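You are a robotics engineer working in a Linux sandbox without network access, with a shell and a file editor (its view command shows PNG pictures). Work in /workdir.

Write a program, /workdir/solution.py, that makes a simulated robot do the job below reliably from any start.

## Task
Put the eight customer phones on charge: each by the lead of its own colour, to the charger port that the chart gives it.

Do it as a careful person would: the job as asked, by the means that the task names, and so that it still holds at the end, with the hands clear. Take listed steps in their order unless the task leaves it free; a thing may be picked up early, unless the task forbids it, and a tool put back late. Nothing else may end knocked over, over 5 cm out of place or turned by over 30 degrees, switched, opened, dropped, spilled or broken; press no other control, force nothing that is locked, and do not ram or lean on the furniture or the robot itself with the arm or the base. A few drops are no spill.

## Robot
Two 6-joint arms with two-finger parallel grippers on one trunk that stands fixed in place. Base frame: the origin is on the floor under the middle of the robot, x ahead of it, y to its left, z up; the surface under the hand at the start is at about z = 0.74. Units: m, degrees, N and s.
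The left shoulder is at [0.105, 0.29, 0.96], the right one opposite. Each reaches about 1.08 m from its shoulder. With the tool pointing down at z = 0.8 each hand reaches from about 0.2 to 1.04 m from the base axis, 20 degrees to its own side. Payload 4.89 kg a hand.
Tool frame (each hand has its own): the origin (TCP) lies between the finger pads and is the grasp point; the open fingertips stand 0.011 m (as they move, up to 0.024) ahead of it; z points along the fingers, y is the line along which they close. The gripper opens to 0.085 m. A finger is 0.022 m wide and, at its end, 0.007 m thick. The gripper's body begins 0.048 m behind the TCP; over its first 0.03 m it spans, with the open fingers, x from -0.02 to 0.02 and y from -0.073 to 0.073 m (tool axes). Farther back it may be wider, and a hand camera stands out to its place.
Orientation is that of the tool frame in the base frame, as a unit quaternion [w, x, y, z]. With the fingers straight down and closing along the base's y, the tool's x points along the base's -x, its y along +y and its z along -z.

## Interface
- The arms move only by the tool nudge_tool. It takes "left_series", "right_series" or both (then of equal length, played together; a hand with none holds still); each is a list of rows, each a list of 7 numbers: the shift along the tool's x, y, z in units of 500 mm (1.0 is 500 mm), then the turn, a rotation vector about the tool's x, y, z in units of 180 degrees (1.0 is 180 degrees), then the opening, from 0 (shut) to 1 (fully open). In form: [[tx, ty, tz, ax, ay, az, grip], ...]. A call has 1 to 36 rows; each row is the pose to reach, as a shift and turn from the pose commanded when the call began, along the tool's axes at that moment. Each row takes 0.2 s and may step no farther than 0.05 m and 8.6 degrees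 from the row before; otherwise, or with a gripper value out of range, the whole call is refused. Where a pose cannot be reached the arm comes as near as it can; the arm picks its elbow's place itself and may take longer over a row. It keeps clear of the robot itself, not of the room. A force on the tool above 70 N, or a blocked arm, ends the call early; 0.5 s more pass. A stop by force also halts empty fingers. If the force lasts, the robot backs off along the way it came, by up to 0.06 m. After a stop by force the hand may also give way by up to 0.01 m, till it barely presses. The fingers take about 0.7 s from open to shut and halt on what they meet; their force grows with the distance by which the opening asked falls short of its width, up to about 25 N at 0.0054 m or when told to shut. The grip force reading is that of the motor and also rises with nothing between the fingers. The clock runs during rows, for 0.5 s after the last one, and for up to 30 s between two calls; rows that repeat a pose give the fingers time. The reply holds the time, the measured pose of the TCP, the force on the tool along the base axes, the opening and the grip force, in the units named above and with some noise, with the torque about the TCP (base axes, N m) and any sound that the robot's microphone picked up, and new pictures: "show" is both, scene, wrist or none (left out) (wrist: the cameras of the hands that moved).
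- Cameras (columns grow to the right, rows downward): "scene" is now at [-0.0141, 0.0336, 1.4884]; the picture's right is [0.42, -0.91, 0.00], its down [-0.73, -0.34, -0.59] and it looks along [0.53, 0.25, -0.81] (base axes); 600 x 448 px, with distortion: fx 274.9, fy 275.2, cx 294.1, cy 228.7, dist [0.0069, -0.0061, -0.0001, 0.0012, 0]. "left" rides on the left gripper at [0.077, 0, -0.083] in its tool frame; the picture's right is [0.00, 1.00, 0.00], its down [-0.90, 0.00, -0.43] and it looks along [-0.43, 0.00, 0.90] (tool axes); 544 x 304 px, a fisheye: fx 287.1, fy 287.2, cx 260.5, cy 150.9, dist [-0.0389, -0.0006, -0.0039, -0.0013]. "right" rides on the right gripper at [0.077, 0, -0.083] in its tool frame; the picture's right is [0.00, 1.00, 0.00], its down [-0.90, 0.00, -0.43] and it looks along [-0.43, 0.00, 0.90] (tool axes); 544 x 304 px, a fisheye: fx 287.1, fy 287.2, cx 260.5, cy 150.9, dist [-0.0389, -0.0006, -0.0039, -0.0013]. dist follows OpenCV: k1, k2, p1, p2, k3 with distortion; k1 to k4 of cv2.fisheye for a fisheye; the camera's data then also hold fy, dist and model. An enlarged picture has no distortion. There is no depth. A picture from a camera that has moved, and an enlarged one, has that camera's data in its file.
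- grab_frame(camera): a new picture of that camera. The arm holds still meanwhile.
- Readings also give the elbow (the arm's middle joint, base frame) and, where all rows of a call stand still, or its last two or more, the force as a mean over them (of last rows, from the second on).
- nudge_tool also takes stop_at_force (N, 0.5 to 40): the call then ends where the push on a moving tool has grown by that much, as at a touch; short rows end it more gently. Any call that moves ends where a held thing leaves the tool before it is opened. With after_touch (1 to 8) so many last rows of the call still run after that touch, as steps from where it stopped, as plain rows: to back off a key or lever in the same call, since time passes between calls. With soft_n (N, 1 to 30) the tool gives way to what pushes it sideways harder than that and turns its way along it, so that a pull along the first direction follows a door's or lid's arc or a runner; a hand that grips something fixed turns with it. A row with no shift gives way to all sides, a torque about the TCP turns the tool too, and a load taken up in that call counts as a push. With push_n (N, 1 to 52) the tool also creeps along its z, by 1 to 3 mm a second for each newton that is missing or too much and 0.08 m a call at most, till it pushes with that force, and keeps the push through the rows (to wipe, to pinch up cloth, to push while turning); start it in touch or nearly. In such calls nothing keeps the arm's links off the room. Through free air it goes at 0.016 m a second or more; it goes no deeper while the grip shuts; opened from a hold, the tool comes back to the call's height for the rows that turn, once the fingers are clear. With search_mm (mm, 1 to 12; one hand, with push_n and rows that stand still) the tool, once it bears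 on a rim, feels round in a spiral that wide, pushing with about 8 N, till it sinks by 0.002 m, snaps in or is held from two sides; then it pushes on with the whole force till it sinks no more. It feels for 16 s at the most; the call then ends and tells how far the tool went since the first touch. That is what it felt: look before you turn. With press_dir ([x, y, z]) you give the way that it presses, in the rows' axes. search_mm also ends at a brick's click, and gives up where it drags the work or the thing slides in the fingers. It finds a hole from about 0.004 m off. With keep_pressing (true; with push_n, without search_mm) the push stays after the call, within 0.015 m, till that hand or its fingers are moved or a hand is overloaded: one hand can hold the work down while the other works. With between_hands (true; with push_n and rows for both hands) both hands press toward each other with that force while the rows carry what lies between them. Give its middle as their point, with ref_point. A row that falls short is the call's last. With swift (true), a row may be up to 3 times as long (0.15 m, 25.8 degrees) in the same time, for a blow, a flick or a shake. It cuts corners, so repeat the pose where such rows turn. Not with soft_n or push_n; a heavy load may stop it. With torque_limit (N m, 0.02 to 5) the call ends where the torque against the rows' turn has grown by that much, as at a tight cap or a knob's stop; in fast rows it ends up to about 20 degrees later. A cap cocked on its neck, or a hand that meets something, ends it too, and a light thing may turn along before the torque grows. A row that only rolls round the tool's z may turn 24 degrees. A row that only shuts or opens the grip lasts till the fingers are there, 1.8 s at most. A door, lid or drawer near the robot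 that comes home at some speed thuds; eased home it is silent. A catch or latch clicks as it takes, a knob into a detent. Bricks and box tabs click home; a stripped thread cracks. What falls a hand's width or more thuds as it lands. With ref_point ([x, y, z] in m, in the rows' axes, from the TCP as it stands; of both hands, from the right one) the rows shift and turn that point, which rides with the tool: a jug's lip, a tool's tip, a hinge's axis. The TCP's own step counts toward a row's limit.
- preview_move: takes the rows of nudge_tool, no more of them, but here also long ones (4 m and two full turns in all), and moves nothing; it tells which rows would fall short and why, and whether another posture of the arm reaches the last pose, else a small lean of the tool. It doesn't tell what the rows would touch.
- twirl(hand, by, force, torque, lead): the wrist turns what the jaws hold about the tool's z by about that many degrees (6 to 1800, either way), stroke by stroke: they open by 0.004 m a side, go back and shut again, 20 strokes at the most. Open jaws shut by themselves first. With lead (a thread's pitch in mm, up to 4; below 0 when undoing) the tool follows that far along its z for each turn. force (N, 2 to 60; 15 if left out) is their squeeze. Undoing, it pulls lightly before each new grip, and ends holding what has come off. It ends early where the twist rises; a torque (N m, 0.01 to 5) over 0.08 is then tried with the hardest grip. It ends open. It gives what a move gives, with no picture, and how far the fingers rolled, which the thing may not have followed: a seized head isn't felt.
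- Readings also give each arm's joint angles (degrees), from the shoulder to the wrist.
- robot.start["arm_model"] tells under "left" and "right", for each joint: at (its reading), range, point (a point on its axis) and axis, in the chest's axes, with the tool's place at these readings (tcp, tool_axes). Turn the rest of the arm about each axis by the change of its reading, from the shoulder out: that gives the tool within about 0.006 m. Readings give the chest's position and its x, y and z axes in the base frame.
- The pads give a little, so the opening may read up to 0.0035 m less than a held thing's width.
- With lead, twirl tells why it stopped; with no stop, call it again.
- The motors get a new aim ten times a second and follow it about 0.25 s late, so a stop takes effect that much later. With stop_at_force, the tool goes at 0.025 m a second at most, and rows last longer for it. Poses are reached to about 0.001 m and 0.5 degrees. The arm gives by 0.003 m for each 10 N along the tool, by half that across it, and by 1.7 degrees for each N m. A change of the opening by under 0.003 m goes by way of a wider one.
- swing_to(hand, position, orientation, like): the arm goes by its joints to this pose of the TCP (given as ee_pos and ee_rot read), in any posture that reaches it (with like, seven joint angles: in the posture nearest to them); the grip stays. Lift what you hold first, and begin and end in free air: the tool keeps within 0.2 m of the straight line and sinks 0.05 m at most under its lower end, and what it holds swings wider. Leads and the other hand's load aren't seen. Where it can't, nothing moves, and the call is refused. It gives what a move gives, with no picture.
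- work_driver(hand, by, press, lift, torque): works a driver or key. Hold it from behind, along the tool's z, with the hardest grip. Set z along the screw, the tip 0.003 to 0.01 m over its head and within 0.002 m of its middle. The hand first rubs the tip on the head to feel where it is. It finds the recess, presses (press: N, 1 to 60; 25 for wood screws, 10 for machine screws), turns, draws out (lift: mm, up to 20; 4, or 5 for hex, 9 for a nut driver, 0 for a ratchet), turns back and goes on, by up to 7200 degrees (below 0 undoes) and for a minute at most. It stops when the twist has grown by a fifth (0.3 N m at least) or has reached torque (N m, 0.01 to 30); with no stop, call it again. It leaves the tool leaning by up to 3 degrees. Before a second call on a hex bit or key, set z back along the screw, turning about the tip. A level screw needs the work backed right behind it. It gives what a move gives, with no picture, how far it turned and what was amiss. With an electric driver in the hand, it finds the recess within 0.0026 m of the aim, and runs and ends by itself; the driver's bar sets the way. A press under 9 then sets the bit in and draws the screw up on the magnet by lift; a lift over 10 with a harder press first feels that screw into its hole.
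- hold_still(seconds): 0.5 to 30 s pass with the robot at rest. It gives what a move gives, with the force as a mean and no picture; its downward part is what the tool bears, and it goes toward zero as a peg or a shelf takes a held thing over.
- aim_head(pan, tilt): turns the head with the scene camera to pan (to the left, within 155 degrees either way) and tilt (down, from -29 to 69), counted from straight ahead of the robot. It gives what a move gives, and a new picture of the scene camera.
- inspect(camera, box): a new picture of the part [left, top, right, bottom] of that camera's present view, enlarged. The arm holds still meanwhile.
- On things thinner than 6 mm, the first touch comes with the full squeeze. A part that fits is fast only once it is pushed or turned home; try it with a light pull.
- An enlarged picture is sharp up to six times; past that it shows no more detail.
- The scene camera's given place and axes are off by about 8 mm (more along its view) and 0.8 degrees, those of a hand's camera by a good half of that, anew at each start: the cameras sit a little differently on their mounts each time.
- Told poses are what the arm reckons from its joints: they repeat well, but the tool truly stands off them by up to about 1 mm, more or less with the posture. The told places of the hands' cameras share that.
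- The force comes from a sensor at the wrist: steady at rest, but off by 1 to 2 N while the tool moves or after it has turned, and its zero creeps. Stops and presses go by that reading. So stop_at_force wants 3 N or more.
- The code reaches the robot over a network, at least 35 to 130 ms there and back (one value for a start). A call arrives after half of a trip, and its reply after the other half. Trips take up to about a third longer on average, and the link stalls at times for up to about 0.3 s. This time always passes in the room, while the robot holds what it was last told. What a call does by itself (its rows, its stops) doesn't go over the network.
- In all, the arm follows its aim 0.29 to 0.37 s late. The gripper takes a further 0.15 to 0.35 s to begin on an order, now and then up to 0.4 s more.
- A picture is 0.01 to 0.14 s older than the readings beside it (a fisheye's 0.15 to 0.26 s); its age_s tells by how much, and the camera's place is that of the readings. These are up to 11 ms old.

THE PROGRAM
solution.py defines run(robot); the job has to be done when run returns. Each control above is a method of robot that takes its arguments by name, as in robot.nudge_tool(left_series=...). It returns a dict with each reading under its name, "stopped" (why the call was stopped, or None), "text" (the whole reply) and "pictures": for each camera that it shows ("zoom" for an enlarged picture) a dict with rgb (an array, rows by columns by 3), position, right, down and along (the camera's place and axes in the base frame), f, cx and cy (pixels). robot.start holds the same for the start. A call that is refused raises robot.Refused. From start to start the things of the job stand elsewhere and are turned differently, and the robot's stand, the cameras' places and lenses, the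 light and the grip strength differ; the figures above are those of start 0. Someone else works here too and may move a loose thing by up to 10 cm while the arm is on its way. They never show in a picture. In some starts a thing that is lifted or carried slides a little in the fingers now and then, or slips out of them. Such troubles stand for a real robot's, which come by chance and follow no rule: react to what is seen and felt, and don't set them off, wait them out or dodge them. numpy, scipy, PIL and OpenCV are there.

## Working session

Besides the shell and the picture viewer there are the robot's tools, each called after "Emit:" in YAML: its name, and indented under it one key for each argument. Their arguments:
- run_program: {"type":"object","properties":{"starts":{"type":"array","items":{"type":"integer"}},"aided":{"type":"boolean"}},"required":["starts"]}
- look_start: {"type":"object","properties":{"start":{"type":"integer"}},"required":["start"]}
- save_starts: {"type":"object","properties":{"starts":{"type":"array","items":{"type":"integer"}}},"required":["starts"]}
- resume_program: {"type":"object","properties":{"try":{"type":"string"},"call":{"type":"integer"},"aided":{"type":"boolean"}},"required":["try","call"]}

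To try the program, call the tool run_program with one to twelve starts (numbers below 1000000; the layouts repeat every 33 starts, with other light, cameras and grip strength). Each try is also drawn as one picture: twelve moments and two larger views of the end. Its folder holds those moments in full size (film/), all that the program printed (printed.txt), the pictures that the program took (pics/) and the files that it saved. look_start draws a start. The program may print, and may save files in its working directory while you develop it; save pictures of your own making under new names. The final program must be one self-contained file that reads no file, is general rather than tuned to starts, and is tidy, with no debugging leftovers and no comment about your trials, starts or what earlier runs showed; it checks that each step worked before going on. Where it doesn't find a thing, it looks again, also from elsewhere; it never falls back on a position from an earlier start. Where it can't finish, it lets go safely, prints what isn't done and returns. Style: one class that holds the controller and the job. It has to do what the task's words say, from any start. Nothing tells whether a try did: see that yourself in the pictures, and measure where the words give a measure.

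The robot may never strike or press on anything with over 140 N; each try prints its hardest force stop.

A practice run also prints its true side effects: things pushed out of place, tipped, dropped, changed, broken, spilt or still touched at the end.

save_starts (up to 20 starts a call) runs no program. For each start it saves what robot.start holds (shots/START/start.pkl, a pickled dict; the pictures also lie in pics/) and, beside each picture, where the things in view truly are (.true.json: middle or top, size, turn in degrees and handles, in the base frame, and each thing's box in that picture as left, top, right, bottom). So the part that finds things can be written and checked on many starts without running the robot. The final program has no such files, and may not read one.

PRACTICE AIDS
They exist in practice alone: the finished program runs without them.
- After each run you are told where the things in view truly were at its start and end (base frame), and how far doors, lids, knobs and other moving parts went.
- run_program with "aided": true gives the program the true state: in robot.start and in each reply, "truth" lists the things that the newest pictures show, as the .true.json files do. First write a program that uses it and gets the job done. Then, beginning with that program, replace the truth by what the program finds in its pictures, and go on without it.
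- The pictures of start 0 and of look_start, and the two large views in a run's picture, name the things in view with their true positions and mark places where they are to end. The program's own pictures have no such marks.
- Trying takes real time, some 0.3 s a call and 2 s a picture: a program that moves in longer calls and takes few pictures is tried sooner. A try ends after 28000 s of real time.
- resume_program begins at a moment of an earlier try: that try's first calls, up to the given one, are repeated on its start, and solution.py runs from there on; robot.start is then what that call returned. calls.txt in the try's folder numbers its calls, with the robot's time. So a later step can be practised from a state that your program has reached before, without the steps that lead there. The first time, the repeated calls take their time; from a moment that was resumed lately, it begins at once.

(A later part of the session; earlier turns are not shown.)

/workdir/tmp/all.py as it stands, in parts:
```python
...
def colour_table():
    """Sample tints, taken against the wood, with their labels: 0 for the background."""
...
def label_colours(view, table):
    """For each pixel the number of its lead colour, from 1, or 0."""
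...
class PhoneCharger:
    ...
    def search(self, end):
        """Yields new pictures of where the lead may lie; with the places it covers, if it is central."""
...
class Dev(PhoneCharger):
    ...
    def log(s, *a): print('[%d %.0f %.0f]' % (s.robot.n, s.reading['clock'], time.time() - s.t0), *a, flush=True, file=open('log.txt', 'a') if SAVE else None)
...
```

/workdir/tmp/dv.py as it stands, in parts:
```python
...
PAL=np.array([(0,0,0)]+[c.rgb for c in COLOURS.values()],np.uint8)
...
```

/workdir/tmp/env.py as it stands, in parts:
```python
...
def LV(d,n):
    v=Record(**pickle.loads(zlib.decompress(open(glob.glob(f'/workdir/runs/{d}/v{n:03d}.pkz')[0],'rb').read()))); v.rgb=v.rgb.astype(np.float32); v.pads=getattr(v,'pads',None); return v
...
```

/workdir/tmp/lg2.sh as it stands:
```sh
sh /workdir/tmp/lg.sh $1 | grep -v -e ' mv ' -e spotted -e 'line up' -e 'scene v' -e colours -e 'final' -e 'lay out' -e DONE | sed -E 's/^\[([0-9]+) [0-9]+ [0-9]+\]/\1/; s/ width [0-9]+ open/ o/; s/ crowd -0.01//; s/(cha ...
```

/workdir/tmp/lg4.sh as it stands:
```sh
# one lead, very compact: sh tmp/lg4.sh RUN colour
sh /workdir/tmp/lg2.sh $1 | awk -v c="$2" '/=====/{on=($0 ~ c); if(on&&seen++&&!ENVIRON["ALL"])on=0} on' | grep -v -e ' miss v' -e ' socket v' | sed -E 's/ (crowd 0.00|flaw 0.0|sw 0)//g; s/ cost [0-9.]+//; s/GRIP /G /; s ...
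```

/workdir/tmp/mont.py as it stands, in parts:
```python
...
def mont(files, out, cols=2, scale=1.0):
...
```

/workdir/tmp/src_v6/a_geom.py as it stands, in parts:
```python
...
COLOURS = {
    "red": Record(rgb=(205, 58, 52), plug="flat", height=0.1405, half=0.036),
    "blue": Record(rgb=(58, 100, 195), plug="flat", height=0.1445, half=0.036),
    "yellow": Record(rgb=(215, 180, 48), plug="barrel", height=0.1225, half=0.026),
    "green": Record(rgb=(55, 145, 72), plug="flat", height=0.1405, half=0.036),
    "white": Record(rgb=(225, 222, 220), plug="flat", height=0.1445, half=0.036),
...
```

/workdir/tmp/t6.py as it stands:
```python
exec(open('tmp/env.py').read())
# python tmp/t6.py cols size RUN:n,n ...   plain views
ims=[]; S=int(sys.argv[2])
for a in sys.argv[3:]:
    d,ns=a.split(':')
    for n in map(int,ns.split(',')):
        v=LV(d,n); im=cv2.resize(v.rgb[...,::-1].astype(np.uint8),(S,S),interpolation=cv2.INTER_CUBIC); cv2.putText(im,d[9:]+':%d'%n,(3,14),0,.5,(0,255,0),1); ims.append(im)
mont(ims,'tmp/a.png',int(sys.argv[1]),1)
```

View /workdir/tmp/a.png

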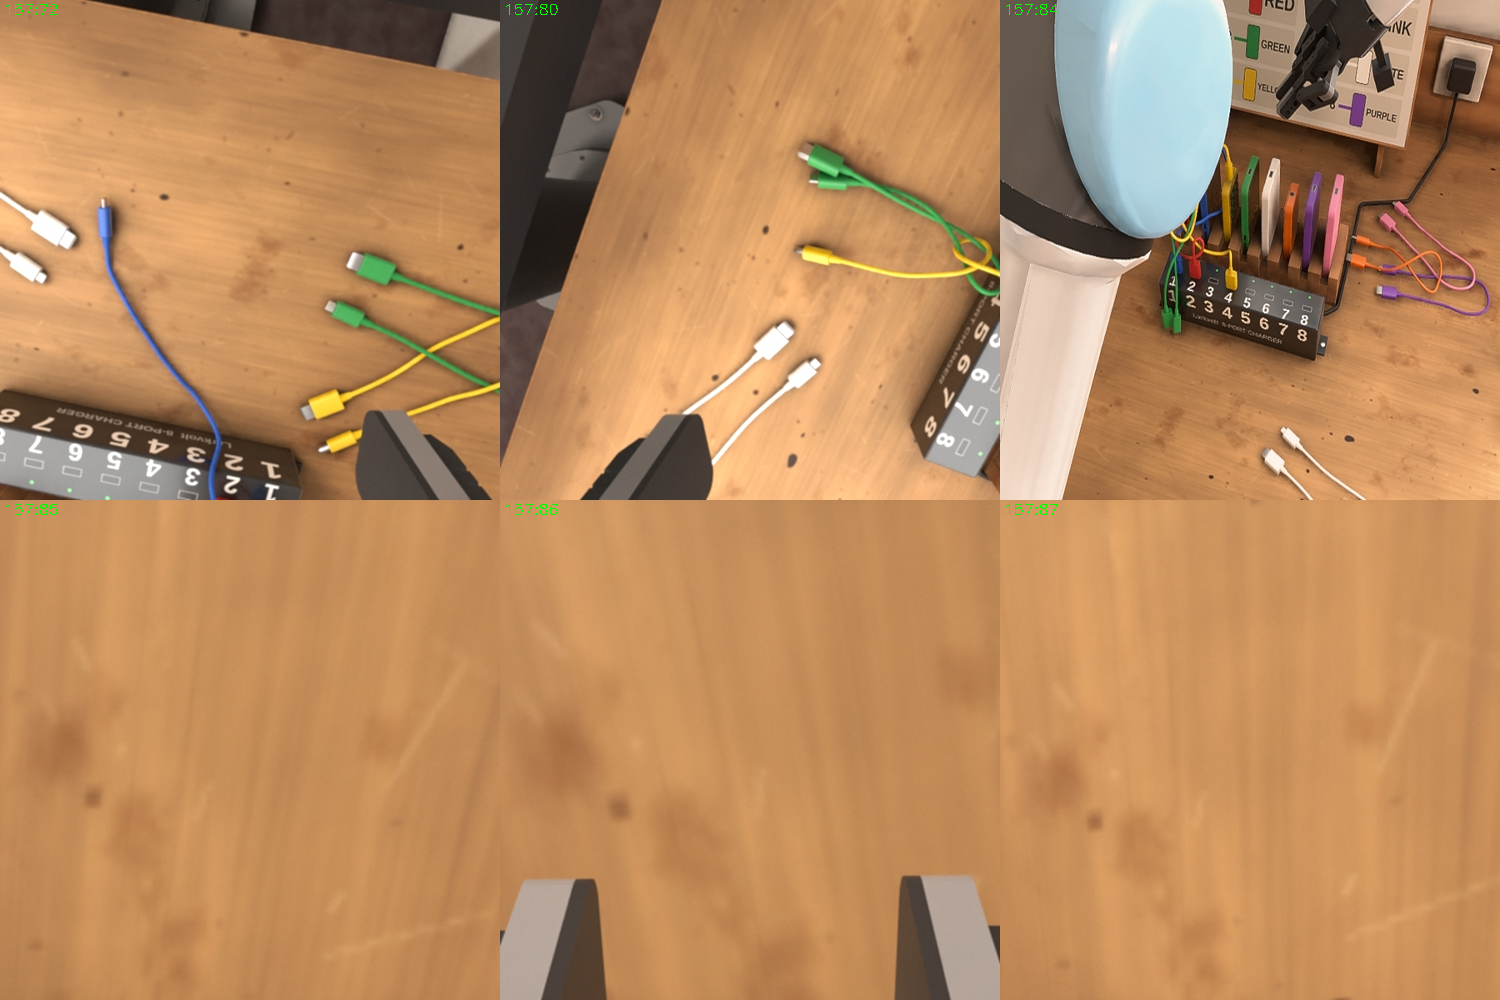

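```bash
cd /workdir && cat > tmp/grips.py <<'E'
import re,sys,glob
from collections import defaultdict
st=defaultdict(lambda:[0,[]])
for run in sys.argv[1:]:
  for f in sorted(glob.glob('runs/%s_*/log.txt'%run)):
    cur=None;col=''
    for l in open(f):
        m=re.search(r'===== (\w+)',l)
        if m: col=m[1]
        m=re.search(r'\[(\d+).*GRIP (\w+) (\w+) direct (\d) slope (\d+) side (-?\d) .* flaw ([\d.]+) skew (-?\d+) sw (-?\d+)',l)
        if m:
            sk=abs((int(m[8])+90)%180-90); sk=0 if sk<20 else 90 if sk>70 else 45
            kind=m[2] if m[2]!='phone' else 'round' if col in('yellow','orange') else 'flat'
            if kind=='round': sk=0
            cur=(abs(int(m[9])),kind,sk,int(m[5])); st[cur][0]+=1; tag='%s:%s:%s'%(f[14:-8],col[:2],m[1])
        elif cur and 'TROUBLE' in l and 'free way' not in l:
            k='L' if 'left the tool' in l else 'S' if 'slipped' in l else 'C' if 'close on' in l else 'H' if 'shifted' in l else 'O'
            st[cur][1].append(k+tag);cur=None
        elif 'PUSH' in l or 'survey' in l: cur=None
for k in sorted(st): print(*k,'n',st[k][0],*st[k][1])
E
python tmp/grips.py 013 015
```

```text
0 charger 0 30 n 1
0 charger 0 35 n 10
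0 charger 0 42 n 142 L102:pi:607 S137:wh:257 L157:pi:446 L162:re:58
0 charger 0 50 n 18
0 charger 0 58 n 13
0 charger 0 65 n 14
0 charger 0 79 n 7
0 charger 0 85 n 40
0 charger 0 90 n 17
0 charger 0 96 n 10
0 charger 0 102 n 2
0 charger 0 108 n 1
0 charger 0 118 n 2
0 charger 0 135 n 1
0 charger 45 30 n 1
0 charger 45 42 n 4
0 charger 45 50 n 2
0 charger 45 65 n 1
0 charger 45 85 n 12
0 charger 45 96 n 1
0 charger 90 42 n 3
0 charger 90 85 n 2
0 flat 0 35 n 1
0 flat 0 42 n 33
0 flat 0 50 n 1
0 flat 0 58 n 5
0 flat 0 65 n 2
0 flat 0 72 n 1
0 flat 0 79 n 2
0 flat 0 85 n 20
0 flat 0 90 n 2
0 flat 0 96 n 3 L132:re:35 L132:re:48
0 flat 45 30 n 3
0 flat 45 35 n 8
0 flat 45 42 n 28 H107:re:108 H140:re:66 H140:re:85
0 flat 45 50 n 13
0 flat 45 58 n 21 O105:pu:438
0 flat 45 65 n 24 H103:gr:269 H132:bl:184 L154:pi:441
0 flat 45 72 n 12 H132:re:96
0 flat 45 79 n 3 H138:pi:497
0 flat 45 85 n 59
0 flat 45 96 n 16
0 flat 45 102 n 1
0 flat 45 113 n 1
0 flat 45 118 n 1
0 flat 90 30 n 1
0 flat 90 35 n 1
0 flat 90 42 n 6
0 flat 90 50 n 5
0 flat 90 58 n 2
0 flat 90 65 n 7
0 flat 90 72 n 4
0 flat 90 79 n 1
0 flat 90 85 n 10
0 flat 90 125 n 2
0 round 0 35 n 2
0 round 0 42 n 20
0 round 0 50 n 5
0 round 0 58 n 22 C114:or:570
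0 round 0 85 n 4
0 round 0 102 n 1
0 round 0 118 n 1
0 round 0 125 n 1
15 charger 0 65 n 3 L132:ye:470 S160:pu:413
15 charger 0 72 n 5 C160:pu:372 S160:pu:383
15 charger 0 79 n 2
15 charger 0 90 n 1
15 charger 0 102 n 1
15 charger 0 113 n 1
15 charger 0 118 n 1
15 charger 0 135 n 1
15 charger 45 102 n 1
15 flat 45 96 n 1
15 flat 45 108 n 1
15 flat 45 135 n 2
15 flat 90 125 n 1
30 charger 0 72 n 1 S107:pu:658
30 charger 0 79 n 1
30 charger 0 85 n 1
30 charger 0 96 n 1
30 charger 0 102 n 1
30 charger 0 113 n 1
30 charger 45 58 n 1
30 flat 0 102 n 1
30 flat 45 118 n 1
40 charger 0 58 n 3 C103:pi:429 S163:pu:406 C163:pu:450
40 charger 0 65 n 2 S157:bl:130 C157:bl:165
40 charger 0 72 n 4 C107:pu:647 C157:bl:97 C157:bl:108 C157:bl:154
40 charger 0 79 n 2 C157:bl:86
40 charger 0 85 n 1
40 charger 45 65 n 1 S163:pu:428
50 charger 0 65 n 1 C157:bl:176
50 charger 0 72 n 2 C157:bl:119 S163:pu:461
50 charger 0 85 n 1
50 flat 45 65 n 1
50 flat 45 135 n 1
60 charger 0 58 n 1 S163:pu:384
60 charger 0 72 n 2 C157:bl:187 C157:bl:198
60 charger 0 113 n 1
60 flat 0 113 n 1
60 flat 45 135 n 1 O118:gr:257
```

```bash
cd /workdir && for a in "132 yellow" "160 red" "163 blue" "157 pink" "162 red"; do set -- $a; echo "## $a"; ALL=1 sh tmp/lg4.sh 015_start$1 $2 | cut -c1-620; done
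```

```text
## 132 yellow
213 ===== yellow
217 m61 (38 233 8.5 | -176 -1 -80) .00 ; G None
221 m63 (102 164 15 | 58 -20 -150) .00 ; G None ; sv [.11 .26] 64 ; GRIP None ; sv [.19 .21] 65 ; sv [.1 .26] 66 ; GRIP None ; sv [-.09 .21] 67
233 m69 (170 247 7.2 | -17 2 -88) .20 ; G None ; sv [.07 .26] 70 ; GRIP None ; sv [.25 .] 71 ; sv [-.22 .24] 72 ; sv [-.19 .] 73 ; sv [ .19 -.23] 74 ; sv [-.08 -.24] 75 ; sv [-.22 -.27] 
247 FAILED yellow
460 ===== yellow
464 m134 (41 233 9.3 | -175 -2 -83) .00 ; G None
468 m136 (187 254 5.3 | 7 -1 -0) .72
468 m136 (185 257 6.5 | 7 -0 -33) .58
470 m137 (186 254 4.3 | 7 -0 -1) .70
470 m137 (184 257 5.5 | 8 -1 -28) .35 ; G d0 s65 x-1 flaw 1.9 k-1 sw 15
475 TROUBLE the arm did not arrive (S11 the held thing left the tool) ; sv [.15 .24] 138
483 m140 (172 251 3.7 | 34 0 -6) .95 ; G d1 s58 x1 flaw 1.3 k-6
490 hv141 .97 ; T3(2.0) ; sv [-.19 -.02] 142
502 m144 (-162 35 4.5 | 143 7 43) .90 ; G d1 s58 x1 k43
508 hv145 .85 ; T2(-.1)
## 160 red
27 ===== red ; sv [-.09 .21] 14 ; sv [.19 .21] 15
35 m17 (280 182 3.4 | -84 0 2) .93 ; G d0 s113 x1 flaw 6.6 k2 sw -60
42 RELEASE (-95 10 4.5 | -107 -0 0) ; sv [-.03 .21] 18
51 m20 (1.6 282 4.4 | 35 -0 0) .89 ; G d1 s42 x1 flaw .2 k0
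58 hv21 .96 ; T3(1.0) ; sv [-.19 .04] 22
70 m24 (-197 -92 5.1 | -167 0 43) .92 ; G None ; sv [-.19 .] 25 ; sv [-.09 .21] 26 ; sv [-.22 .24] 27 ; sv [.19 .21] 28 ; sv [.25 .] 29
80 UNPLUG
93 m31 (-241 -11 7.0 | 174 22 19) .92
95 m32 (-241 -11 7.2 | 174 22 19) .90 ; G d1 s42 x1 k11
101 hv33 .91 ; T5(.8) ; sv [-.19 .04] 34
115 m36 (-199 142 3.9 | 162 16 1) .92 ; G d1 s42 x1 k1
121 hv37 .96 ; T2(-.1)
## 163 blue
114 ===== blue
118 m37 (120 191 4.8 | -102 -0 -1) .81 ; G d0 s90 x-1 k-1
131 m39 (-231 .9 4.1 | -91 11 -0) .96 ; G d1 s42 x1 k-0
137 hv40 .98 ; T3(.7) ; sv [-.16 .01] 41 ; G None ; sv [-.19 .] 42 ; sv [-.09 .21] 43 ; sv [-.22 .24] 44 ; sv [.19 .21] 45 
155 UNPLUG
169 m48 (-210 -16 5.4 | -87 17 -12) .94 ; G d1 s42 x1 k-11
175 hv49 .96 ; T3(1.6) ; sv [-.16 .01] 50
187 m52 (-147 21 5.1 | -146 -0 42) .88
189 m53 (-147 21 5.0 | -146 -0 42) .90 ; G d1 s58 x1 flaw .6 k42
195 hv54 .96 ; T2(-2.0)
## 157 pink
442 ===== pink
446 m128 (234 -194 3.3 | 59 0 -1) .91 ; G d1 s42 x1 flaw 1.1 k-1
451 TROUBLE the arm did not arrive (S16 the held thing left the tool) ; sv [ .18 -.24] 129
459 m131 (223 -223 3.2 | 68 1 -1) .88 ; G d1 s42 x1 flaw 1.1 k-1
466 hv132 .95 ; T3(.3) ; sv [-.19 -.08] 133 ; sv [-.19 .] 134 ; sv [-.08 -.24] 135 ; sv [-.09 .21] 136 ; sv [ .19 -.23] 137 
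484 UNPLUG
498 m140 (-203 -100 8.3 | -87 12 122) .00 ; G None ; sv [-.23 -.11] 141
504 m143 (-159 -46 4.0 | -79 10 9) .89 ; G d1 s50 x1 k9
510 hv144 .92 ; T3(.2) ; sv [-.19 -.08] 145 ; sv [-.19 .] 146
524 m148 (-187 -64 4.0 | 179 1 164) .94 ; G d1 s65 x1 flaw 1.9 k164
530 hv149 .89 ; T3(-.5)
537 CHECK pops 0
545 seen 1.00 .99 1.00 .83 1.00 1.00 1.00 1.00 1.00 1.00 1.00 1.00 1.00 1.00 1.00 1.00 v157
582 ===== pink
582 CHECK pops 0
599 seen 1.00 1.00 1.00 1.00 1.00 1.00 1.00 1.00 1.00 1.00 1.00 .88 1.00 .77 1.00 .96 v191
632 ===== pink
632 CHECK pops 0
649 seen 1.00 1.00 1.00 1.00 1.00 1.00 1.00 1.00 1.00 1.00 1.00 1.00 1.00 .92 1.00 1.00 v223
684 ===== pink
684 CHECK pops 0
701 seen 1.00 .99 1.00 1.00 1.00 1.00 1.00 1.00 1.00 1.00 1.00 1.00 1.00 1.00 1.00 1.00 v256
703 END seated 14 pics 257 real 1523 T:the_fingers_did_not T:the_fingers_did_not T:the_fingers_did_not T:the_fingers_did_not T:it_slipped_out_of T:the_fingers_did_not T:the_fingers_did_not T:the_fingers_did_not T:the_f
## 162 red
31 ===== red ; sv [-.09 .21] 16 ; sv [.19 .21] 17
39 m19 (195 129 7.8 | -95 -7 2) .44 ; G None
43 m21 (234 126 3.4 | -94 0 6) .94 ; G d0 s85 x1 flaw .7 k6
50 RELEASE (-94 -11 6.3 | -70 -0 -0) ; sv [-.17 .19] 22
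58 m24 (-137 225 4.6 | 86 0 -1) .90 ; G d1 s42 x1 k-1
63 TROUBLE the arm did not arrive (S1 the held thing left the tool) ; sv [-.14 .17] 25
71 m27 (-124 197 4.1 | 74 0 -1) .91 ; G d1 s42 x1 flaw .3 k-1
77 hv28 .97 ; T3(.7) ; sv [-.19 .04] 29
89 m31 (-96 -12 4.6 | 161 19 36) .93 ; G d1 s50 x1 k36
95 hv32 .38 ; F7(-20)
107 hv35 .51
107 TROUBLE its plug did not go into the socket
109 RELEASE (-191 23 19 | 154 -0 -0) ; sv [-.18 .03] 36
118 m38 (-172 20 5.8 | -147 5 -34) .00 ; G None ; sv [-.19 .] 39
124 m41 (-152 102 4.1 | -170 14 1) .92
126 m42 (-152 102 4.2 | -170 14 1) .93 ; G d1 s42 x1 k1
132 hv43 .54 ; T2(.3)
```

```bash
cd /workdir && python tmp/t6.py 4 400 015_start132:64,70 015_start160:22,25 015_start163:41,42 015_start157:133,145 015_start162:32,33,35,43
```

```text
(no output)
```

View /workdir/tmp/a.png

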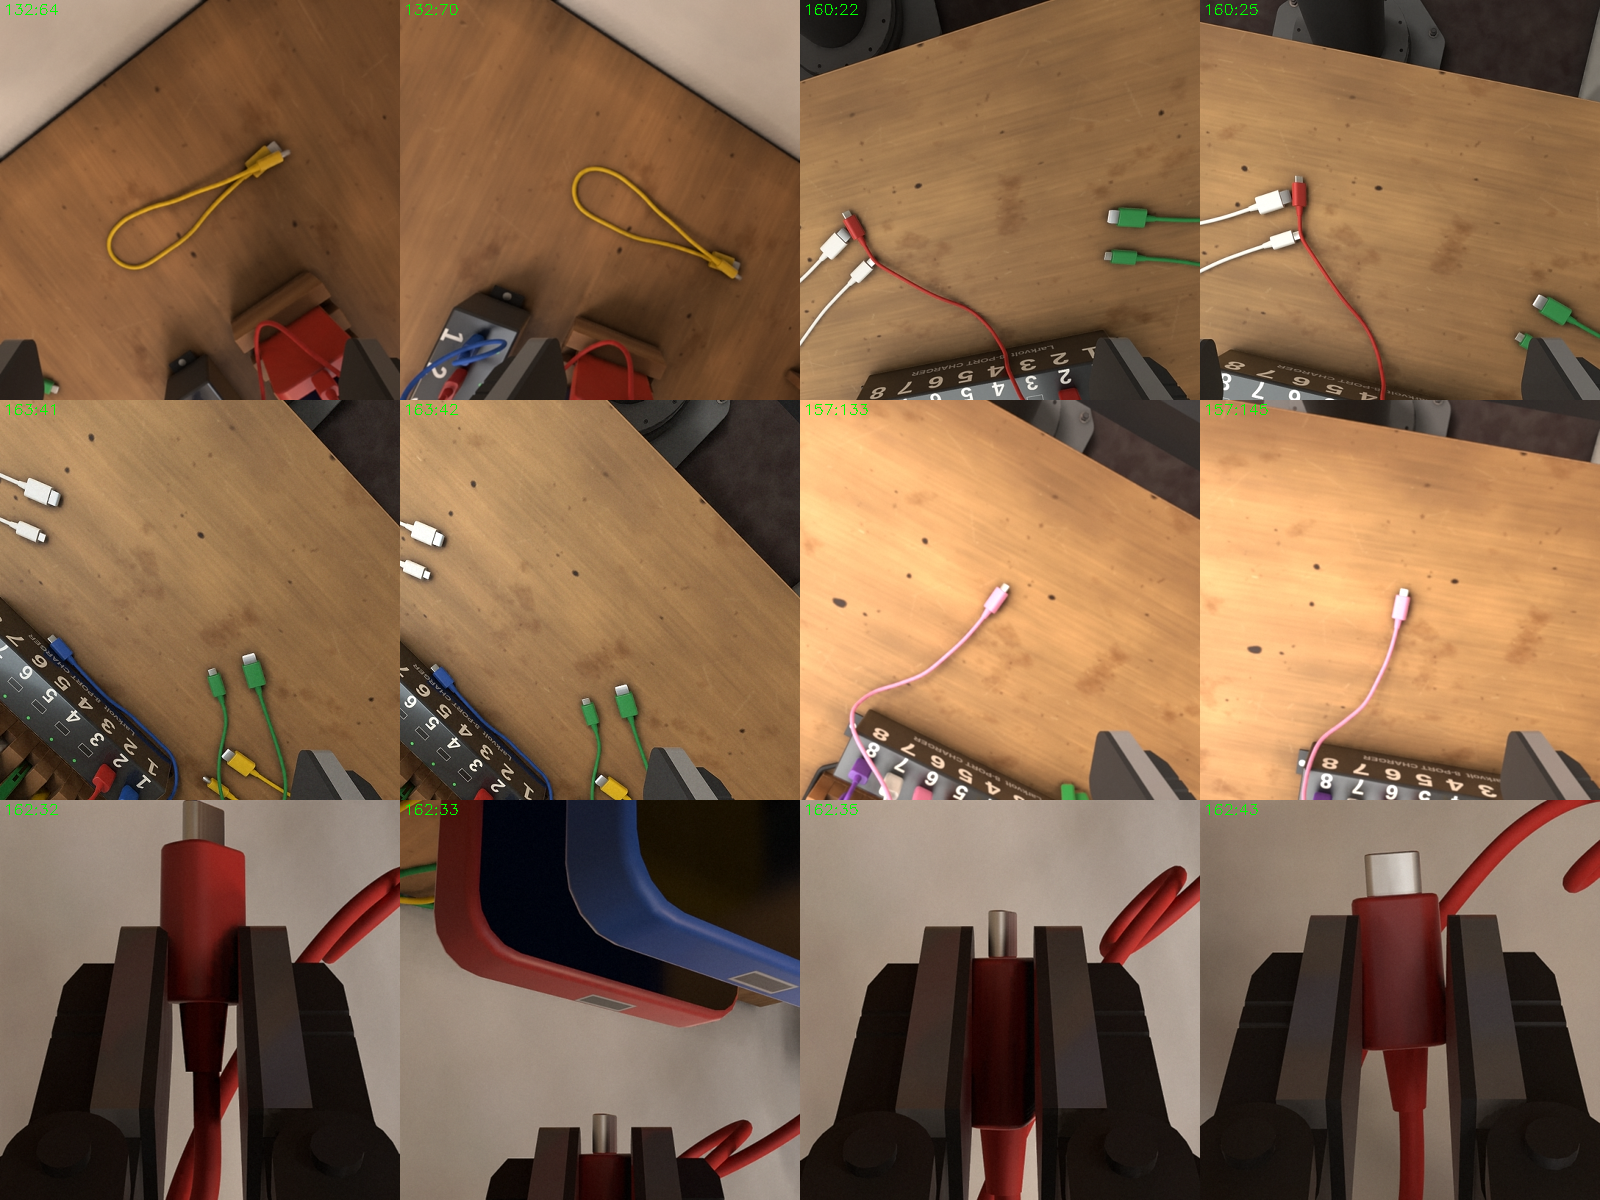

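```bash
cd /workdir && cat src/c_plug.py; cat tmp/env.py; cat tmp/t6.py
```

```text
def colour_table():
    """Sample tints, taken against the wood, with their labels: 0 for the background."""
    def light(rgb):
        return (np.array(rgb, float) / 255) ** 2.2

    wood, rows = light(WOOD), []
    for shade in (0.08, 0.15, 0.3, 0.5, 0.7, 1.0, 1.4):
        grain = [(160, 112, 76), (138, 100, 76)] if shade <= 1 else []
        rows += [(0, shade * (light(rgb) + sheen)) for sheen in (0, 0.06)
                 for rgb in (WOOD, (160, 124, 78), *grain)]
    rows += [(0, light(np.array(cast) * grey)) for grey in (8, 20, 35, 55, 80, 105)
             for cast in ((1, 1, 1), (0.92, 1, 1.15), (1.15, 1, 0.88))]
    for label, (name, colour) in enumerate(COLOURS.items(), 1):
        fringe, *shares = (0.08, 0.3, 0.6, 1) if name == "white" else (0.25, 0.7, 1)
        rows += [(0, shade * (fringe * light(colour.rgb) + (1 - fringe) * wood)) for shade in (0.6, 1)]
        rows += [(label, shade * (share * light(colour.rgb) + (1 - share) * wood + sheen))
                 for shade, share, sheen in product((0.35, 0.5, 0.7, 1, 1.4), shares, (0, 0.05))]
        rows += [(label, light(rgb)) for rgb in GLOSS_AND_SHADE.get(name, ())]
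    tints = tint(255 * np.array([value for _, value in rows]) ** (1 / 2.2)) - tint(WOOD)
    cells = grid(*[np.arange(-TINT_CELLS, TINT_CELLS) + 0.5] * 3) * TINT_STEP
    nearest = cKDTree(tints * [1, 1, 0.5]).query(cells * [1, 1, 0.5])[1]
    return np.array([label for label, _ in rows], np.uint8)[nearest].reshape((2 * TINT_CELLS,) * 3)


TINT_CELLS, TINT_STEP = 40, np.array([0.04, 0.04, 0.06])


def label_colours(view, table):
    """For each pixel the number of its lead colour, from 1, or 0."""
    overexposed = np.float32(view.rgb > 250)
    tints = tint(cv2.GaussianBlur(view.rgb + 15 * overexposed, (0, 0), 0.8))
    wood, desk = tint(WOOD), ~view.hidden | (view.hidden.mean() > 0.95)
    for reach in (0.3, 0.2, 0.15):
        like = desk & (np.linalg.norm(tints[..., :2] - wood[:2], axis=-1) < reach)
        like &= tints[..., 2] > np.percentile(tints[desk, 2], 75) - 0.7
        if like.mean() < 0.02:
            return np.zeros(like.shape, np.uint8)
        wood = np.median(tints[like], 0)
    small = cv2.resize(np.dstack([(tints - wood) * like[..., None], like]).astype(np.float32),
                       (32, 32), interpolation=cv2.INTER_AREA)
    small = cv2.GaussianBlur(small, (0, 0), 2.5)
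    tints -= wood + cv2.resize(small[..., :3] / (small[..., 3:] + 0.01), like.shape[::-1])
    cells = np.clip(np.floor(tints / TINT_STEP) + TINT_CELLS, 0, 2 * TINT_CELLS - 1).astype(int)
    return cv2.medianBlur(table[cells[..., 0], cells[..., 1], cells[..., 2]], 3)


def colour_mask(view, label, point):
    """1 where the picture shows that colour, with soft edges at the scale of the point."""
    per_mm = pixels_per_mm(view, point)
    kernel = cv2.getStructuringElement(cv2.MORPH_ELLIPSE, (2 * round(1.2 * per_mm) + 1,) * 2)
    mask = cv2.morphologyEx((view.labels == label).astype(np.uint8), cv2.MORPH_CLOSE, kernel)
    mask = np.where(view.hidden, 0.4, mask * (view.labels > 0))
    return cv2.GaussianBlur(mask.astype(np.float32), (0, 0), 0.6 * per_mm)


def ring(x, width, thick, corner):
    """Points round a rounded rectangle that stands across the plug at x."""
    angle = np.radians(np.arange(0, 360, 90)[:, None] + np.linspace(0.01, 89.99, 7)).ravel()
    cos, sin = np.cos(angle), np.sin(angle)
    return np.stack([np.full_like(cos, x), np.sign(cos) * (width / 2 - corner) + corner * cos,
                     np.sign(sin) * (thick / 2 - corner) + corner * sin], -1)


def plug_parts(shape):
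    """The corner points of the body, the sleeve, the first bit of cable and the metal tip."""
    def rod(*stations):
        return np.vstack([ring(x, 2 * r, 2 * r, r) for x, r in stations])

    bevel, end = 0.5 * MM, -shape.length - SLEEVE.length
    body = np.vstack([ring(x, shape.width - 2 * cut, shape.thick - 2 * cut, shape.round - cut)
                      for x, cut in ((0, bevel), (-bevel, 0),
                                     (bevel - shape.length, 0), (-shape.length, bevel))])
    return (body, rod((-shape.length, SLEEVE.wide), (end, SLEEVE.narrow)),
            rod((end + MM, CABLE.width), (end - 8 * MM, CABLE.width)),
            np.vstack([ring(*section) for section in shape.tip]))


def about_middle(frames, shape, six):
    """Plug poses shifted along their own axes and turned about the middle of the body."""
    return frames @ pose([-shape.length / 2, 0, 0]) @ twist(six) @ pose([shape.length / 2, 0, 0])


def plug_outline(view, shape, frame):
    """Points of the plug (own frame) on its outline, and outward normals in pixels.

    The shiny tip counts only where the view is of a held plug, whose flanks the pads hide.
    """
    parts = plug_parts(shape)
    pixels = [project(view, out_of(frame, part)).astype(np.float32) for part in parts]
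    hulls = [cv2.convexHull(part, returnPoints=False)[:, 0] for part in pixels]
    eye = into(frame, view.frame[:3, 3])
    per_mm = pixels_per_mm(view, frame[:3, 3])
    hiding = [(0, (1, 2, 3) if eye[0] > 0 else (1, 2)), (1, (0, 2)), (3, (0,))]
    points, normals = [], []
    for own, others in hiding if view.pads else hiding[:2]:
        loop = np.append(hulls[own], hulls[own][0])
        sides = np.diff(pixels[own][loop], axis=0)
        run = np.append(0, np.cumsum(np.linalg.norm(sides, axis=1)))
        marks = np.arange(0.01, run[-1], 0.7 * per_mm)
        spots = np.stack([np.interp(marks, run, c) for c in parts[own][loop].T], -1)
        free = np.array([all(cv2.pointPolygonTest(pixels[k][hulls[k]], tuple(p), True) < -0.4 * per_mm
                             for k in others) for p in project(view, out_of(frame, spots))])
        if view.pads and own == 0:
            free &= abs(into(view.pads.tool, out_of(frame, spots))[:, 1]) < view.pads.gap / 2 - 1.2 * MM
        points.append(spots[free])
        normals.append(unit(sides[np.searchsorted(run, marks[free]) - 1][:, ::-1] * [1, -1]))
    return np.vstack(points), np.vstack(normals)


def plug_likeness(views, masks, shape, frames):
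    """How well plug poses match the masks of its colour: 1 at best."""
    score, place, axis = 0.0, frames[:, :3, 3], frames[:, :3, 0]
    for view, mask in zip(views, masks):
        rim = max(1.1, 2.2 / pixels_per_mm(view, place[0])) * MM
        sight = unit(place - view.frame[:3, 3])
        across = unit(np.cross(axis, sight))

        def reach(way):
            return (abs((way * frames[:, :3, 1]).sum(1)) * (shape.width / 2 - shape.round)
                    + abs((way * frames[:, :3, 2]).sum(1)) * (shape.thick / 2 - shape.round)
                    + shape.round)

        half, slant = reach(across), np.minimum(abs((axis * sight).sum(1)), 0.9)
        end = (reach(np.cross(axis, across)) * slant + rim) / np.sqrt(1 - slant ** 2)
        rear, zero = -shape.length, 0 * half
        stations = np.linspace(-MM, rear + MM, 5)
        inner = [(x + zero, s * (half - MM)) for x in stations for s in (-1, -0.5, 0.5, 1)]
        inner += [(rear - x * MM + zero, zero) for x in (3, 5, 7, 9, 11)]
        outer = [(x + zero, s * (half + rim)) for x in stations for s in (-1, 1)]
        outer += [(end + shape.pale * shape.tip[-1, 0], s * half) for s in (-0.6, -0.2, 0.2, 0.6)]
        outer += [(end + MM, s * (half - 0.5 * MM)) for s in (-1, 1)]
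        outer += [(rear - end - x * MM, s * (SLEEVE.wide + rim) + zero)
                  for x in (0, 1.5, 4) for s in (-1, 1)]
        for sign, spots in ((1, inner), (-1, outer)):
            points = np.array([place + x[:, None] * axis + y[:, None] * across for x, y in spots])
            score = score + sign * sample(mask, project(view, points)).mean(0)
    return score / len(views)


def search_plug(views, masks, shape, guess, spread, random):
    """The best matching pose near a guess; spread is along and about the plug's own axes."""
    best, body = guess[None], plug_parts(shape)[0][::3]
    for scale in (1.0, 0.7, 0.5, 0.35, 0.25, 0.17, 0.1, 0.05):
        tries = np.vstack([best, about_middle(best[random.integers(len(best), size=1200)], shape,
                                              random.normal(size=(1200, 6)) * spread * scale)])
        lowest = carried(tries, body)[..., 2].min(1)
        score = (plug_likeness(views, masks, shape, tries) - 0.25 * tries[:, 2, 0] ** 2
                 - np.maximum(-30 * (lowest + MM), np.minimum(4 * abs(lowest), 0.06)))
        best = tries[np.argsort(-score)[:25]]
    return best[0], score.max()


def spot_plugs(view, label, shape, random):
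    """The likeliest poses of such a plug on the desk, each with its likeness."""
    middle = on_level(view, np.array(view.labels.shape[::-1]) / 2, 0.0)
    mask, per_mm = colour_mask(view, label, middle), pixels_per_mm(view, middle)
    depth = cv2.distanceTransform((mask > 0.5).astype(np.uint8), cv2.DIST_L2, 5) / per_mm
    pixels = np.argwhere((depth > 3) & (depth > cv2.dilate(depth, np.ones((5, 5))) - 0.7))[:, ::-1]
    if not len(pixels):
        return []
    places = on_level(view, random.permutation(pixels)[:300], 5 * MM)
    rots = turned(np.arange(0, 360, 15)[:, None], 0, np.array([0, 90])).reshape(-1, 3, 3)
    frames = (pose(places[:, None], rots) @ pose([shape.length / 2, 0, 0])).reshape(-1, 4, 4)
    score, found = plug_likeness([view], [mask], shape, frames), []
    while len(found) < 3 and score.max() > 0.4:
        plug, likeness = search_plug([view], [mask], shape, frames[score.argmax()],
                                     np.array([2 * MM, MM, MM, 0.1, 0.07, 0.07]), random)
        yaw, _, roll = Rotation.from_matrix(plug[:3, :3]).as_euler("ZYX", degrees=True)
        middle = on_level(view, project(view, out_of(plug, [-shape.length / 2, 0, 0])), 5 * MM)
        found.append((likeness, pose(middle, turned(yaw, 0, 90 * round(roll / 90)))
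                      @ pose([shape.length / 2, 0, 0])))
        for spot in (places[score.argmax() // len(rots)], middle):
            score[np.repeat(np.linalg.norm(places - spot, axis=1), len(rots)) < 0.016] = 0
    return found


def trace_lead(view, label):
    """The places on the desk that the largest patch of this colour covers; none if it is small."""
    mask = cv2.morphologyEx((view.labels == label).astype(np.uint8), cv2.MORPH_OPEN, np.ones((2, 2)))
    patches = cv2.connectedComponents(cv2.dilate(mask, np.ones((15, 15))))[1] * mask
    largest = 1 + np.bincount(patches.ravel(), minlength=2)[1:].argmax()
    places = on_level(view, np.argwhere(patches == largest)[:, ::-1], CABLE.round)
    if len(places) and len(places) > 200 * pixels_per_mm(view, places[0]) ** 2:
        return places
    return places[:0]


def straight_stretches(places, random):
    """Poses, as of plugs, of straight bits of bare cable among the places that a lead covers."""
    tree, found = cKDTree(places), []
    for place in random.permutation(places)[:40]:
        near = places[tree.query_ball_point(place, 0.014)]
        _, spread, axes = np.linalg.svd((near - near.mean(0)) / np.sqrt(len(near)), False)
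        if spread[0] > 7 * MM and spread[1] < 1.6 * MM:
            yaw = np.degrees(np.arctan2(axes[0, 1], axes[0, 0]))
            found.append(pose(near.mean(0), turned(yaw)) @ pose([CABLE.length / 2, 0, 0]))
    return found


def edge_offsets(view, pixels, normals, reach):
    """For each outline point, how far out the nearest strong edge lies and how strong it is."""
    steps = np.arange(-reach - 2, reach + 2.1, 0.5)
    along = normals[:, ::-1] * [1, -1]
    lines = pixels[:, None] + steps[:, None] * normals[:, None]
    profile = sum(sample(view.rgb, lines + s * along[:, None]) for s in (-1.5, 0, 1.5)) / 3
    slope = ndimage.gaussian_filter1d(profile, 1.8, axis=1, order=1)
    grey = slope.mean(-1, keepdims=True)
    strength = np.linalg.norm(grey + 2 * (slope - grey), axis=-1)
    peaks = (strength[:, 1:-1] >= strength[:, :-2]) & (strength[:, 1:-1] > strength[:, 2:])
    pick = 1 + (peaks * np.sqrt(strength[:, 1:-1]) * np.exp(-(steps[1:-1] / reach) ** 2)).argmax(1)
    before, at, after = (strength[np.arange(len(pick)), pick + k] for k in (-1, 0, 1))
    fine = np.clip((after - before) / np.maximum(2 * at - before - after, 1e-6) / 2, -1, 1)
    return steps[pick] + 0.5 * fine, at * peaks.any(1)


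def fit_plug(views, shape, guess, spread, reaches=(1.5, 0.9, 0.5, 0.35)):
    """Draws the plug's outline onto the edges. Gives the pose and the share that lies on one."""
    def placed(six):
        return about_middle(guess, shape, six[:6] * spread)

    def misses(unknowns):
        frame, slack = placed(unknowns), 0.12 * unknowns[6:].reshape(-1, 2)
        return np.concatenate([
            (((project(view, out_of(frame, points)) - edge) / per_mm + shift) * normals).sum(1)
            for view, shift, (points, edge, normals, per_mm) in zip(views, slack, seen)])

    eye = np.eye(6 + 2 * len(views))
    unknowns = 0 * eye[0]
    for reach in reaches:
        seen, weights, frame = [], [], placed(unknowns)
        for view in views:
            points, normals = plug_outline(view, shape, frame)
            pixels = project(view, out_of(frame, points))
            per_mm = pixels_per_mm(view, frame[:3, 3])
            offset, strength = edge_offsets(view, pixels, normals, max(reach * per_mm, 2.0))
            seen.append((points, pixels + offset[:, None] * normals, normals, per_mm))
            weights.append(np.minimum(strength / 4, 1) * in_picture(view, pixels, reach * per_mm + 3))
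        weights = np.concatenate(weights)
        for _ in range(4):
            miss = misses(unknowns)
            slopes = np.stack([misses(unknowns + 0.01 * e) - miss for e in eye], 1) / 0.01
            trust = slopes.T * weights / (1 + (miss / (0.2 * reach)) ** 2) / 0.15 ** 2
            unknowns = unknowns - np.linalg.solve(trust @ slopes + eye, trust @ miss + unknowns)
    return placed(unknowns), np.mean(np.exp(-(misses(unknowns) / 0.2) ** 2) * (weights > 0.3))


def measure_plug(views, label, shape, guess, random):
    """The pose of a plug that lies near the guess, and the share of its outline that is seen."""
    masks = [colour_mask(view, label, guess[:3, 3]) for view in views]
    spread = np.array([5 * MM, 5 * MM, 5 * MM, 0.5, 0.2, 0.25])
    rough, likeness = max(
        (search_plug(views, masks, shape, about_middle(guess, shape, [0, 0, 0, 0, 0, turn]),
                     spread * wider, random) for turn, wider in ((0, 1), (0, 2.5), (np.pi, 1.5))),
        key=lambda found: found[1])
    if likeness < 0.5:
        return rough, 0.0
    return max((fit_plug(views, shape, rough @ pose(rot=turned(roll=roll)), spread)
                for roll in (0, -25, 25, -50, 50, 90)), key=lambda found: found[1])


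def spot_socket(view, place, shape):
    """A phone's socket near this place: an even patch in an even case. None if it is hidden."""
    _, length, width, corner = shape.tip[0]
    hole, case = (np.vstack([ring(0, length + more, width + more, max(corner + more / 2, 0))
                             for more in sizes])[:, [1, 2, 0]]
                  for sizes in ((-2 * MM, -0.5 * MM), (3.2 * MM, 4 * MM)))
    places = place + grid(np.arange(-10, 10.1, 0.25), np.arange(-5, 5.1, 0.25), [0]) * MM
    tints = tint(cv2.GaussianBlur(view.rgb, (0, 0), 0.25 * pixels_per_mm(view, place)))
    inner, outer = (sample(tints, project(view, places[:, None] + part)) for part in (hole, case))
    uneven = sum(np.linalg.norm(part - part.mean(1, keepdims=True), axis=-1).mean(1)
                 for part in (inner, outer))
    score = np.linalg.norm(inner.mean(1) - outer.mean(1), axis=-1) - 2 * uneven
    return places[score > 0.93 * score.max()].mean(0) if score.max() > 0.15 else None


def standing_share(view, end):
    """How much of the place of a seated plug shows the lead's colour, its phone left aside."""
    heights, known = (3, 12), np.ones(view.colours.shape, np.float32)
    if end.name == "phone":
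        phone = box_at(end.socket, COLOURS[end.colour].half, 7 * MM, 0.1, 0)
        heights, known = (10, 25), known * ~hidden_pixels(view, [box_corners(phone)])
    across = unit(np.cross(end.socket - view.frame[:3, 3], UP))
    points = end.socket + MM * grid(np.linspace(-2.5, 2.5, 5), np.linspace(*heights, 8)) @ [across, UP]
    pixels = project(view, points + np.arange(-4, 5)[:, None, None] * MM * across)
    return np.max(sample(known * (view.colours == end.label), pixels).mean(1)
                  / np.maximum(sample(known, pixels).mean(1), 0.55))

import glob,sys,pickle,zlib,time
exec(compile(''.join(open(f).read() for f in sorted(glob.glob('/workdir/src/[a-y]_*.py'))),'/workdir/tmp/all.py','exec'))
exec(open('/workdir/tmp/dv.py').read())
np.set_printoptions(suppress=True,linewidth=200)
def LV(d,n):
    v=Record(**pickle.loads(zlib.decompress(open(glob.glob(f'/workdir/runs/{d}/v{n:03d}.pkz')[0],'rb').read()))); v.rgb=v.rgb.astype(np.float32); v.pads=getattr(v,'pads',None); return v
def E(F): return '(%.1f %.1f %.1f | %.0f %.0f %.0f)' % (*F[:3, 3] * 1000, *(Rotation.from_matrix(F[:3, :3] @ turned(0, 0.001)).as_euler('ZYX', degrees=True)))
def BGR(v,t=''):
    im=v.rgb[...,::-1].astype(np.uint8).copy(); cv2.putText(im,str(t),(5,22),0,.8,(0,255,0),2); return im

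def D(A, B): G = np.linalg.inv(A) @ B; return '(%.1f %.1f %.1f | %.1f %.1f %.1f)' % (*G[:3, 3] * 1000, *np.degrees(Rotation.from_matrix(G[:3, :3]).as_rotvec()))
def JOBFOR(n):
    exec(open('/workdir/tmp/fake.py').read(),globals())
    f=Fake(n); j=PhoneCharger(f); j.station=dict.fromkeys(j.station,f.S)
    for h in HANDS: f.T[h]=pose(PARKED[h],FINGERS_DOWN)
    j.reading=f.reply(); j.read_job(); return f,j
def WHY(j,hand,F,opening):
    q=j.joints(hand,F)
    if not ((q>JOINT_LOW)&(q<JOINT_HIGH)).all(): return 'J'+''.join(str(i+1) for i in range(6) if not JOINT_LOW[i]<q[i]<JOINT_HIGH[i])
    b=tool_balls(opening); t=out_of(F,b[:,:3]); a,r=arm_balls(hand,q); a=into(j.station[hand],a)[:18]
    P=np.vstack([t,a]); R=np.r_[b[:12,3],b[12:,3]+2*MM,r[:18]+.01]; names=['pad']*12+['fing']*10+['body']*6+['cam']*2+['conn']*2+['wrist']*8+['fore']*7+['elbow']*3
    boxes=dict(desk=[DESK],wall=WALLS[:1],back=WALLS[1:],charger=[CHARGER],rack=[RACK],chart=CHART,feet=FURNITURE[-4:-2],other=FURNITURE[-2:],phones=j.phones()); out=[]
    for k,bx in boxes.items():
        d=box_distance(P,bx)-R
        if k=='desk': d[:12]=1
        if d.min()<0: out.append('%s/%s%.0f'%(names[d.argmin()],k,d.min()*1000))
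    return ','.join(out) or 'ok%.0f'%(j.room(hand,F[None],opening)[0][0]*1000)
import re
def JOBRUN(d,upto=None):
    f,j=JOBFOR(0); L=open(f'/workdir/runs/{d}/log.txt').read()
    a=[float(x) for x in re.search(r'calibrated left \(([^)]*)\)',L).group(1).replace('|','').split()]
    S=pose(np.array(a[:3])/1000,turned(a[5])); j.station=dict.fromkeys(j.station,S)
    for e in j.ends:
        if (e.colour,e.name)==upto: break
        e.seated=upto and Record()
    return j,e
def HELD(d,n):
    M=pickle.load(open(f'/workdir/runs/{d}/marks.pkl','rb')); m=[m for m in M if n in m[0]][-1]; v=LV(d,n); return np.linalg.inv(v.tool)@m[2],v.width
exec(open('tmp/env.py').read())
# python tmp/t6.py cols size RUN:n,n ...   plain views
ims=[]; S=int(sys.argv[2])
for a in sys.argv[3:]:
    d,ns=a.split(':')
    for n in map(int,ns.split(',')):
        v=LV(d,n); im=cv2.resize(v.rgb[...,::-1].astype(np.uint8),(S,S),interpolation=cv2.INTER_CUBIC); cv2.putText(im,d[9:]+':%d'%n,(3,14),0,.5,(0,255,0),1); ims.append(im)
mont(ims,'tmp/a.png',int(sys.argv[1]),1)
```

```bash
cd /workdir && sed -n 1,75p src/a_geom.py; grep -n "def tint" -A8 src/*.py; cat > tmp/t22.py <<'E'
exec(open('tmp/env.py').read())
# python tmp/t22.py RUN:n,n  -> picture and labels
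T=colour_table(); PAL=np.array([(60,60,60)]+[c.rgb for c in COLOURS.values()],np.uint8)[:,::-1]; ims=[]
for a in sys.argv[1:]:
    d,ns=a.split(':')
    for n in map(int,ns.split(',')):
        v=LV(d,n); L=label_colours(v,T)*~v.hidden; im=PAL[L]; im[v.hidden]=0
        print(d,n,v.rgb.shape,np.median(v.rgb[~v.hidden],0),(v.rgb[...,0]>250).mean().round(2))
        ims.append(cv2.resize(im,(500,500),interpolation=cv2.INTER_AREA))
mont(ims,'tmp/a.png',3,1)
E
python tmp/t22.py 015_start157:133,134,145; grep -E "spotted v1(33|34|35|45|46)" runs/015_start157/log.txt | cut -c1-200
```

```text
"""Puts eight phones on charge, each by its own lead, to the port that the chart names."""
import re
from contextlib import suppress
from itertools import product
from types import SimpleNamespace as Record

import cv2
import numpy as np
from scipy import ndimage
from scipy.optimize import least_squares, linear_sum_assignment
from scipy.spatial import cKDTree
from scipy.spatial.transform import Rotation

HANDS = ("left", "right")
AHEAD, LEFT, UP = np.eye(3)
MM = 0.001

# The charging station in its own frame: the origin is on the desk under the middle of the
# row of ports, x runs toward the rack, y to the left. Boxes are (x0, x1, y0, y1, z0, z1).
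DESK_HEIGHT = 0.74
PORTS = np.array([[0.0, 0.105 - 0.030 * i, 0.062] for i in range(8)])
LAMPS = PORTS + [0.017, 0.0, -0.0004]
SLOTS = np.array([[0.110, 0.119 - 0.034 * i, 0.0] for i in range(8)])
CHARGER = (-0.026, 0.026, -0.128, 0.128, 0.0, 0.062)
RACK = (0.063, 0.157, -0.146, 0.146, 0.0, 0.050)
DESK = (-0.328, 0.47, -1.2, 0.388, -0.1, 0.0)
ICONS = np.array([[0.396 - 0.023 * i, y, 0.250 - 0.051 * i]
                  for y in (0.083, -0.119) for i in range(4)])
WALLS = [(-2.0, 2.0, 0.388, 2.0, -1.0, 2.0), (0.46, 2.0, -2.0, 2.0, -1.0, 2.0)]
CHART = [(0.284 + 0.45 * low, 0.47, -0.217, 0.217, low, high)
         for low, high in ((0.058, 0.09), (0.09, 0.13), (0.13, 0.2), (0.2, 0.4))]
FURNITURE = [
    CHARGER, RACK, *CHART,
    (-0.012, 0.012, -0.144, 0.144, 0.0, 0.008),  # the charger's lugs
    (0.307, 0.47, 0.162, 0.178, 0.0, 0.06),      # the chart's feet
    (0.307, 0.47, -0.178, -0.162, 0.0, 0.06),
    (-0.08, 0.47, -0.56, -0.42, 0.0, 0.11),      # someone else's work
    (-0.08, 0.47, -1.2, -0.55, 0.0, 0.36)]
SEARCH_SPOTS = np.array([[x, y, 0.0] for x, y in (
    (0.19, 0.21), (-0.09, 0.21), (-0.19, 0.0), (-0.08, -0.24), (0.19, -0.23), (0.25, 0.0),
    (-0.22, 0.24), (-0.22, -0.27))])

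# Plugs in their own frame: the origin is the middle of the body's front face, x runs toward
# the metal tip, y along the wide side. The tip's sections are (x, width, thickness, rounding);
# the fingers stay behind the front face by the setback.
PLUGS = {
    "usb": Record(
        length=24 * MM, width=17 * MM, thick=9 * MM, round=3 * MM, setback=3 * MM,
        tip=MM * np.array([(0, 12, 4.5, 0.1), (7, 12, 4.5, 0.1), (8.95, 10.7, 2.6, 0.1)])),
    "flat": Record(
        length=22 * MM, width=13 * MM, thick=7.8 * MM, round=2.55 * MM, setback=1.8 * MM,
        tip=MM * np.array([(0, 8.3, 2.6, 1), (6.35, 8.3, 2.6, 1), (6.65, 7.7, 2, 0.7)])),
    "barrel": Record(
        length=22 * MM, width=10 * MM, thick=10 * MM, round=3.6 * MM, setback=1.8 * MM,
        tip=MM * np.array([(0, 5.5, 5.5, 2.75), (8.5, 5.5, 5.5, 2.75), (9, 4.5, 4.5, 2.25)])),
}
SLEEVE = Record(length=9 * MM, wide=3.43 * MM, narrow=2.42 * MM)
CABLE = Record(length=22 * MM, width=3.6 * MM, thick=3.6 * MM, round=1.8 * MM, setback=0.0)

# For each colour: its look beside WOOD, its phone's plug, height and half width.
WOOD = (160, 122, 86)
COLOURS = {
    "red": Record(rgb=(205, 58, 52), plug="flat", height=0.1405, half=0.036),
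    "blue": Record(rgb=(58, 100, 195), plug="flat", height=0.1445, half=0.036),
    "yellow": Record(rgb=(215, 180, 48), plug="barrel", height=0.1225, half=0.026),
    "green": Record(rgb=(55, 145, 72), plug="flat", height=0.1405, half=0.036),
    "white": Record(rgb=(225, 222, 220), plug="flat", height=0.1445, half=0.036),
    "orange": Record(rgb=(222, 118, 52), plug="barrel", height=0.1225, half=0.026),
    "purple": Record(rgb=(125, 70, 172), plug="flat", height=0.1405, half=0.036),
    "pink": Record(rgb=(232, 145, 180), plug="flat", height=0.1445, half=0.036),
}
GLOSS_AND_SHADE = {"orange": ((212, 138, 91), (230, 156, 108), (185, 84, 18)),
                   "yellow": ((222, 204, 112), (235, 222, 140), (130, 88, 10))}

# The right arm; the left one is its mirror image.
src/b_vis.py:33:def tint(rgb):
src/b_vis.py-34-    """Logarithmic colour: red against green, blue against green, and brightness."""
src/b_vis.py-35-    log = np.log(np.asarray(rgb, np.float32) + 8)
src/b_vis.py-36-    return np.stack([log[..., 0] - log[..., 1], log[..., 2] - log[..., 1], log.mean(-1)], -1)
src/b_vis.py-37-
src/b_vis.py-38-
src/b_vis.py-39-def find_station(view):
src/b_vis.py-40-    """The station's rough pose: a grey box on bare wood with a row of gaudy phones behind."""
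src/b_vis.py-41-    colours = tint(cv2.GaussianBlur(view.rgb, (0, 0), 1.0))
015_start157 133 (544, 544, 3) [227. 165. 107.] 0.22
015_start157 134 (544, 544, 3) [203. 146.  94.] 0.04
015_start157 145 (544, 544, 3) [227. 166. 108.] 0.23
[520 908 1208]  spotted v146 w13 0.91(-187.5 -61.1 5.0 | 175 0 90)
[547 942 1274]  spotted v146 w17 0.60(-40.8 92.2 5.0 | -94 0 90) 0.57(-47.7 111.0 5.0 | -136 0 90)
[547 942 1274]  spotted v146 w13 0.58(-50.4 92.2 5.0 | -150 0 0) 0.57(-33.6 129.0 5.0 | 66 0 -0)
```

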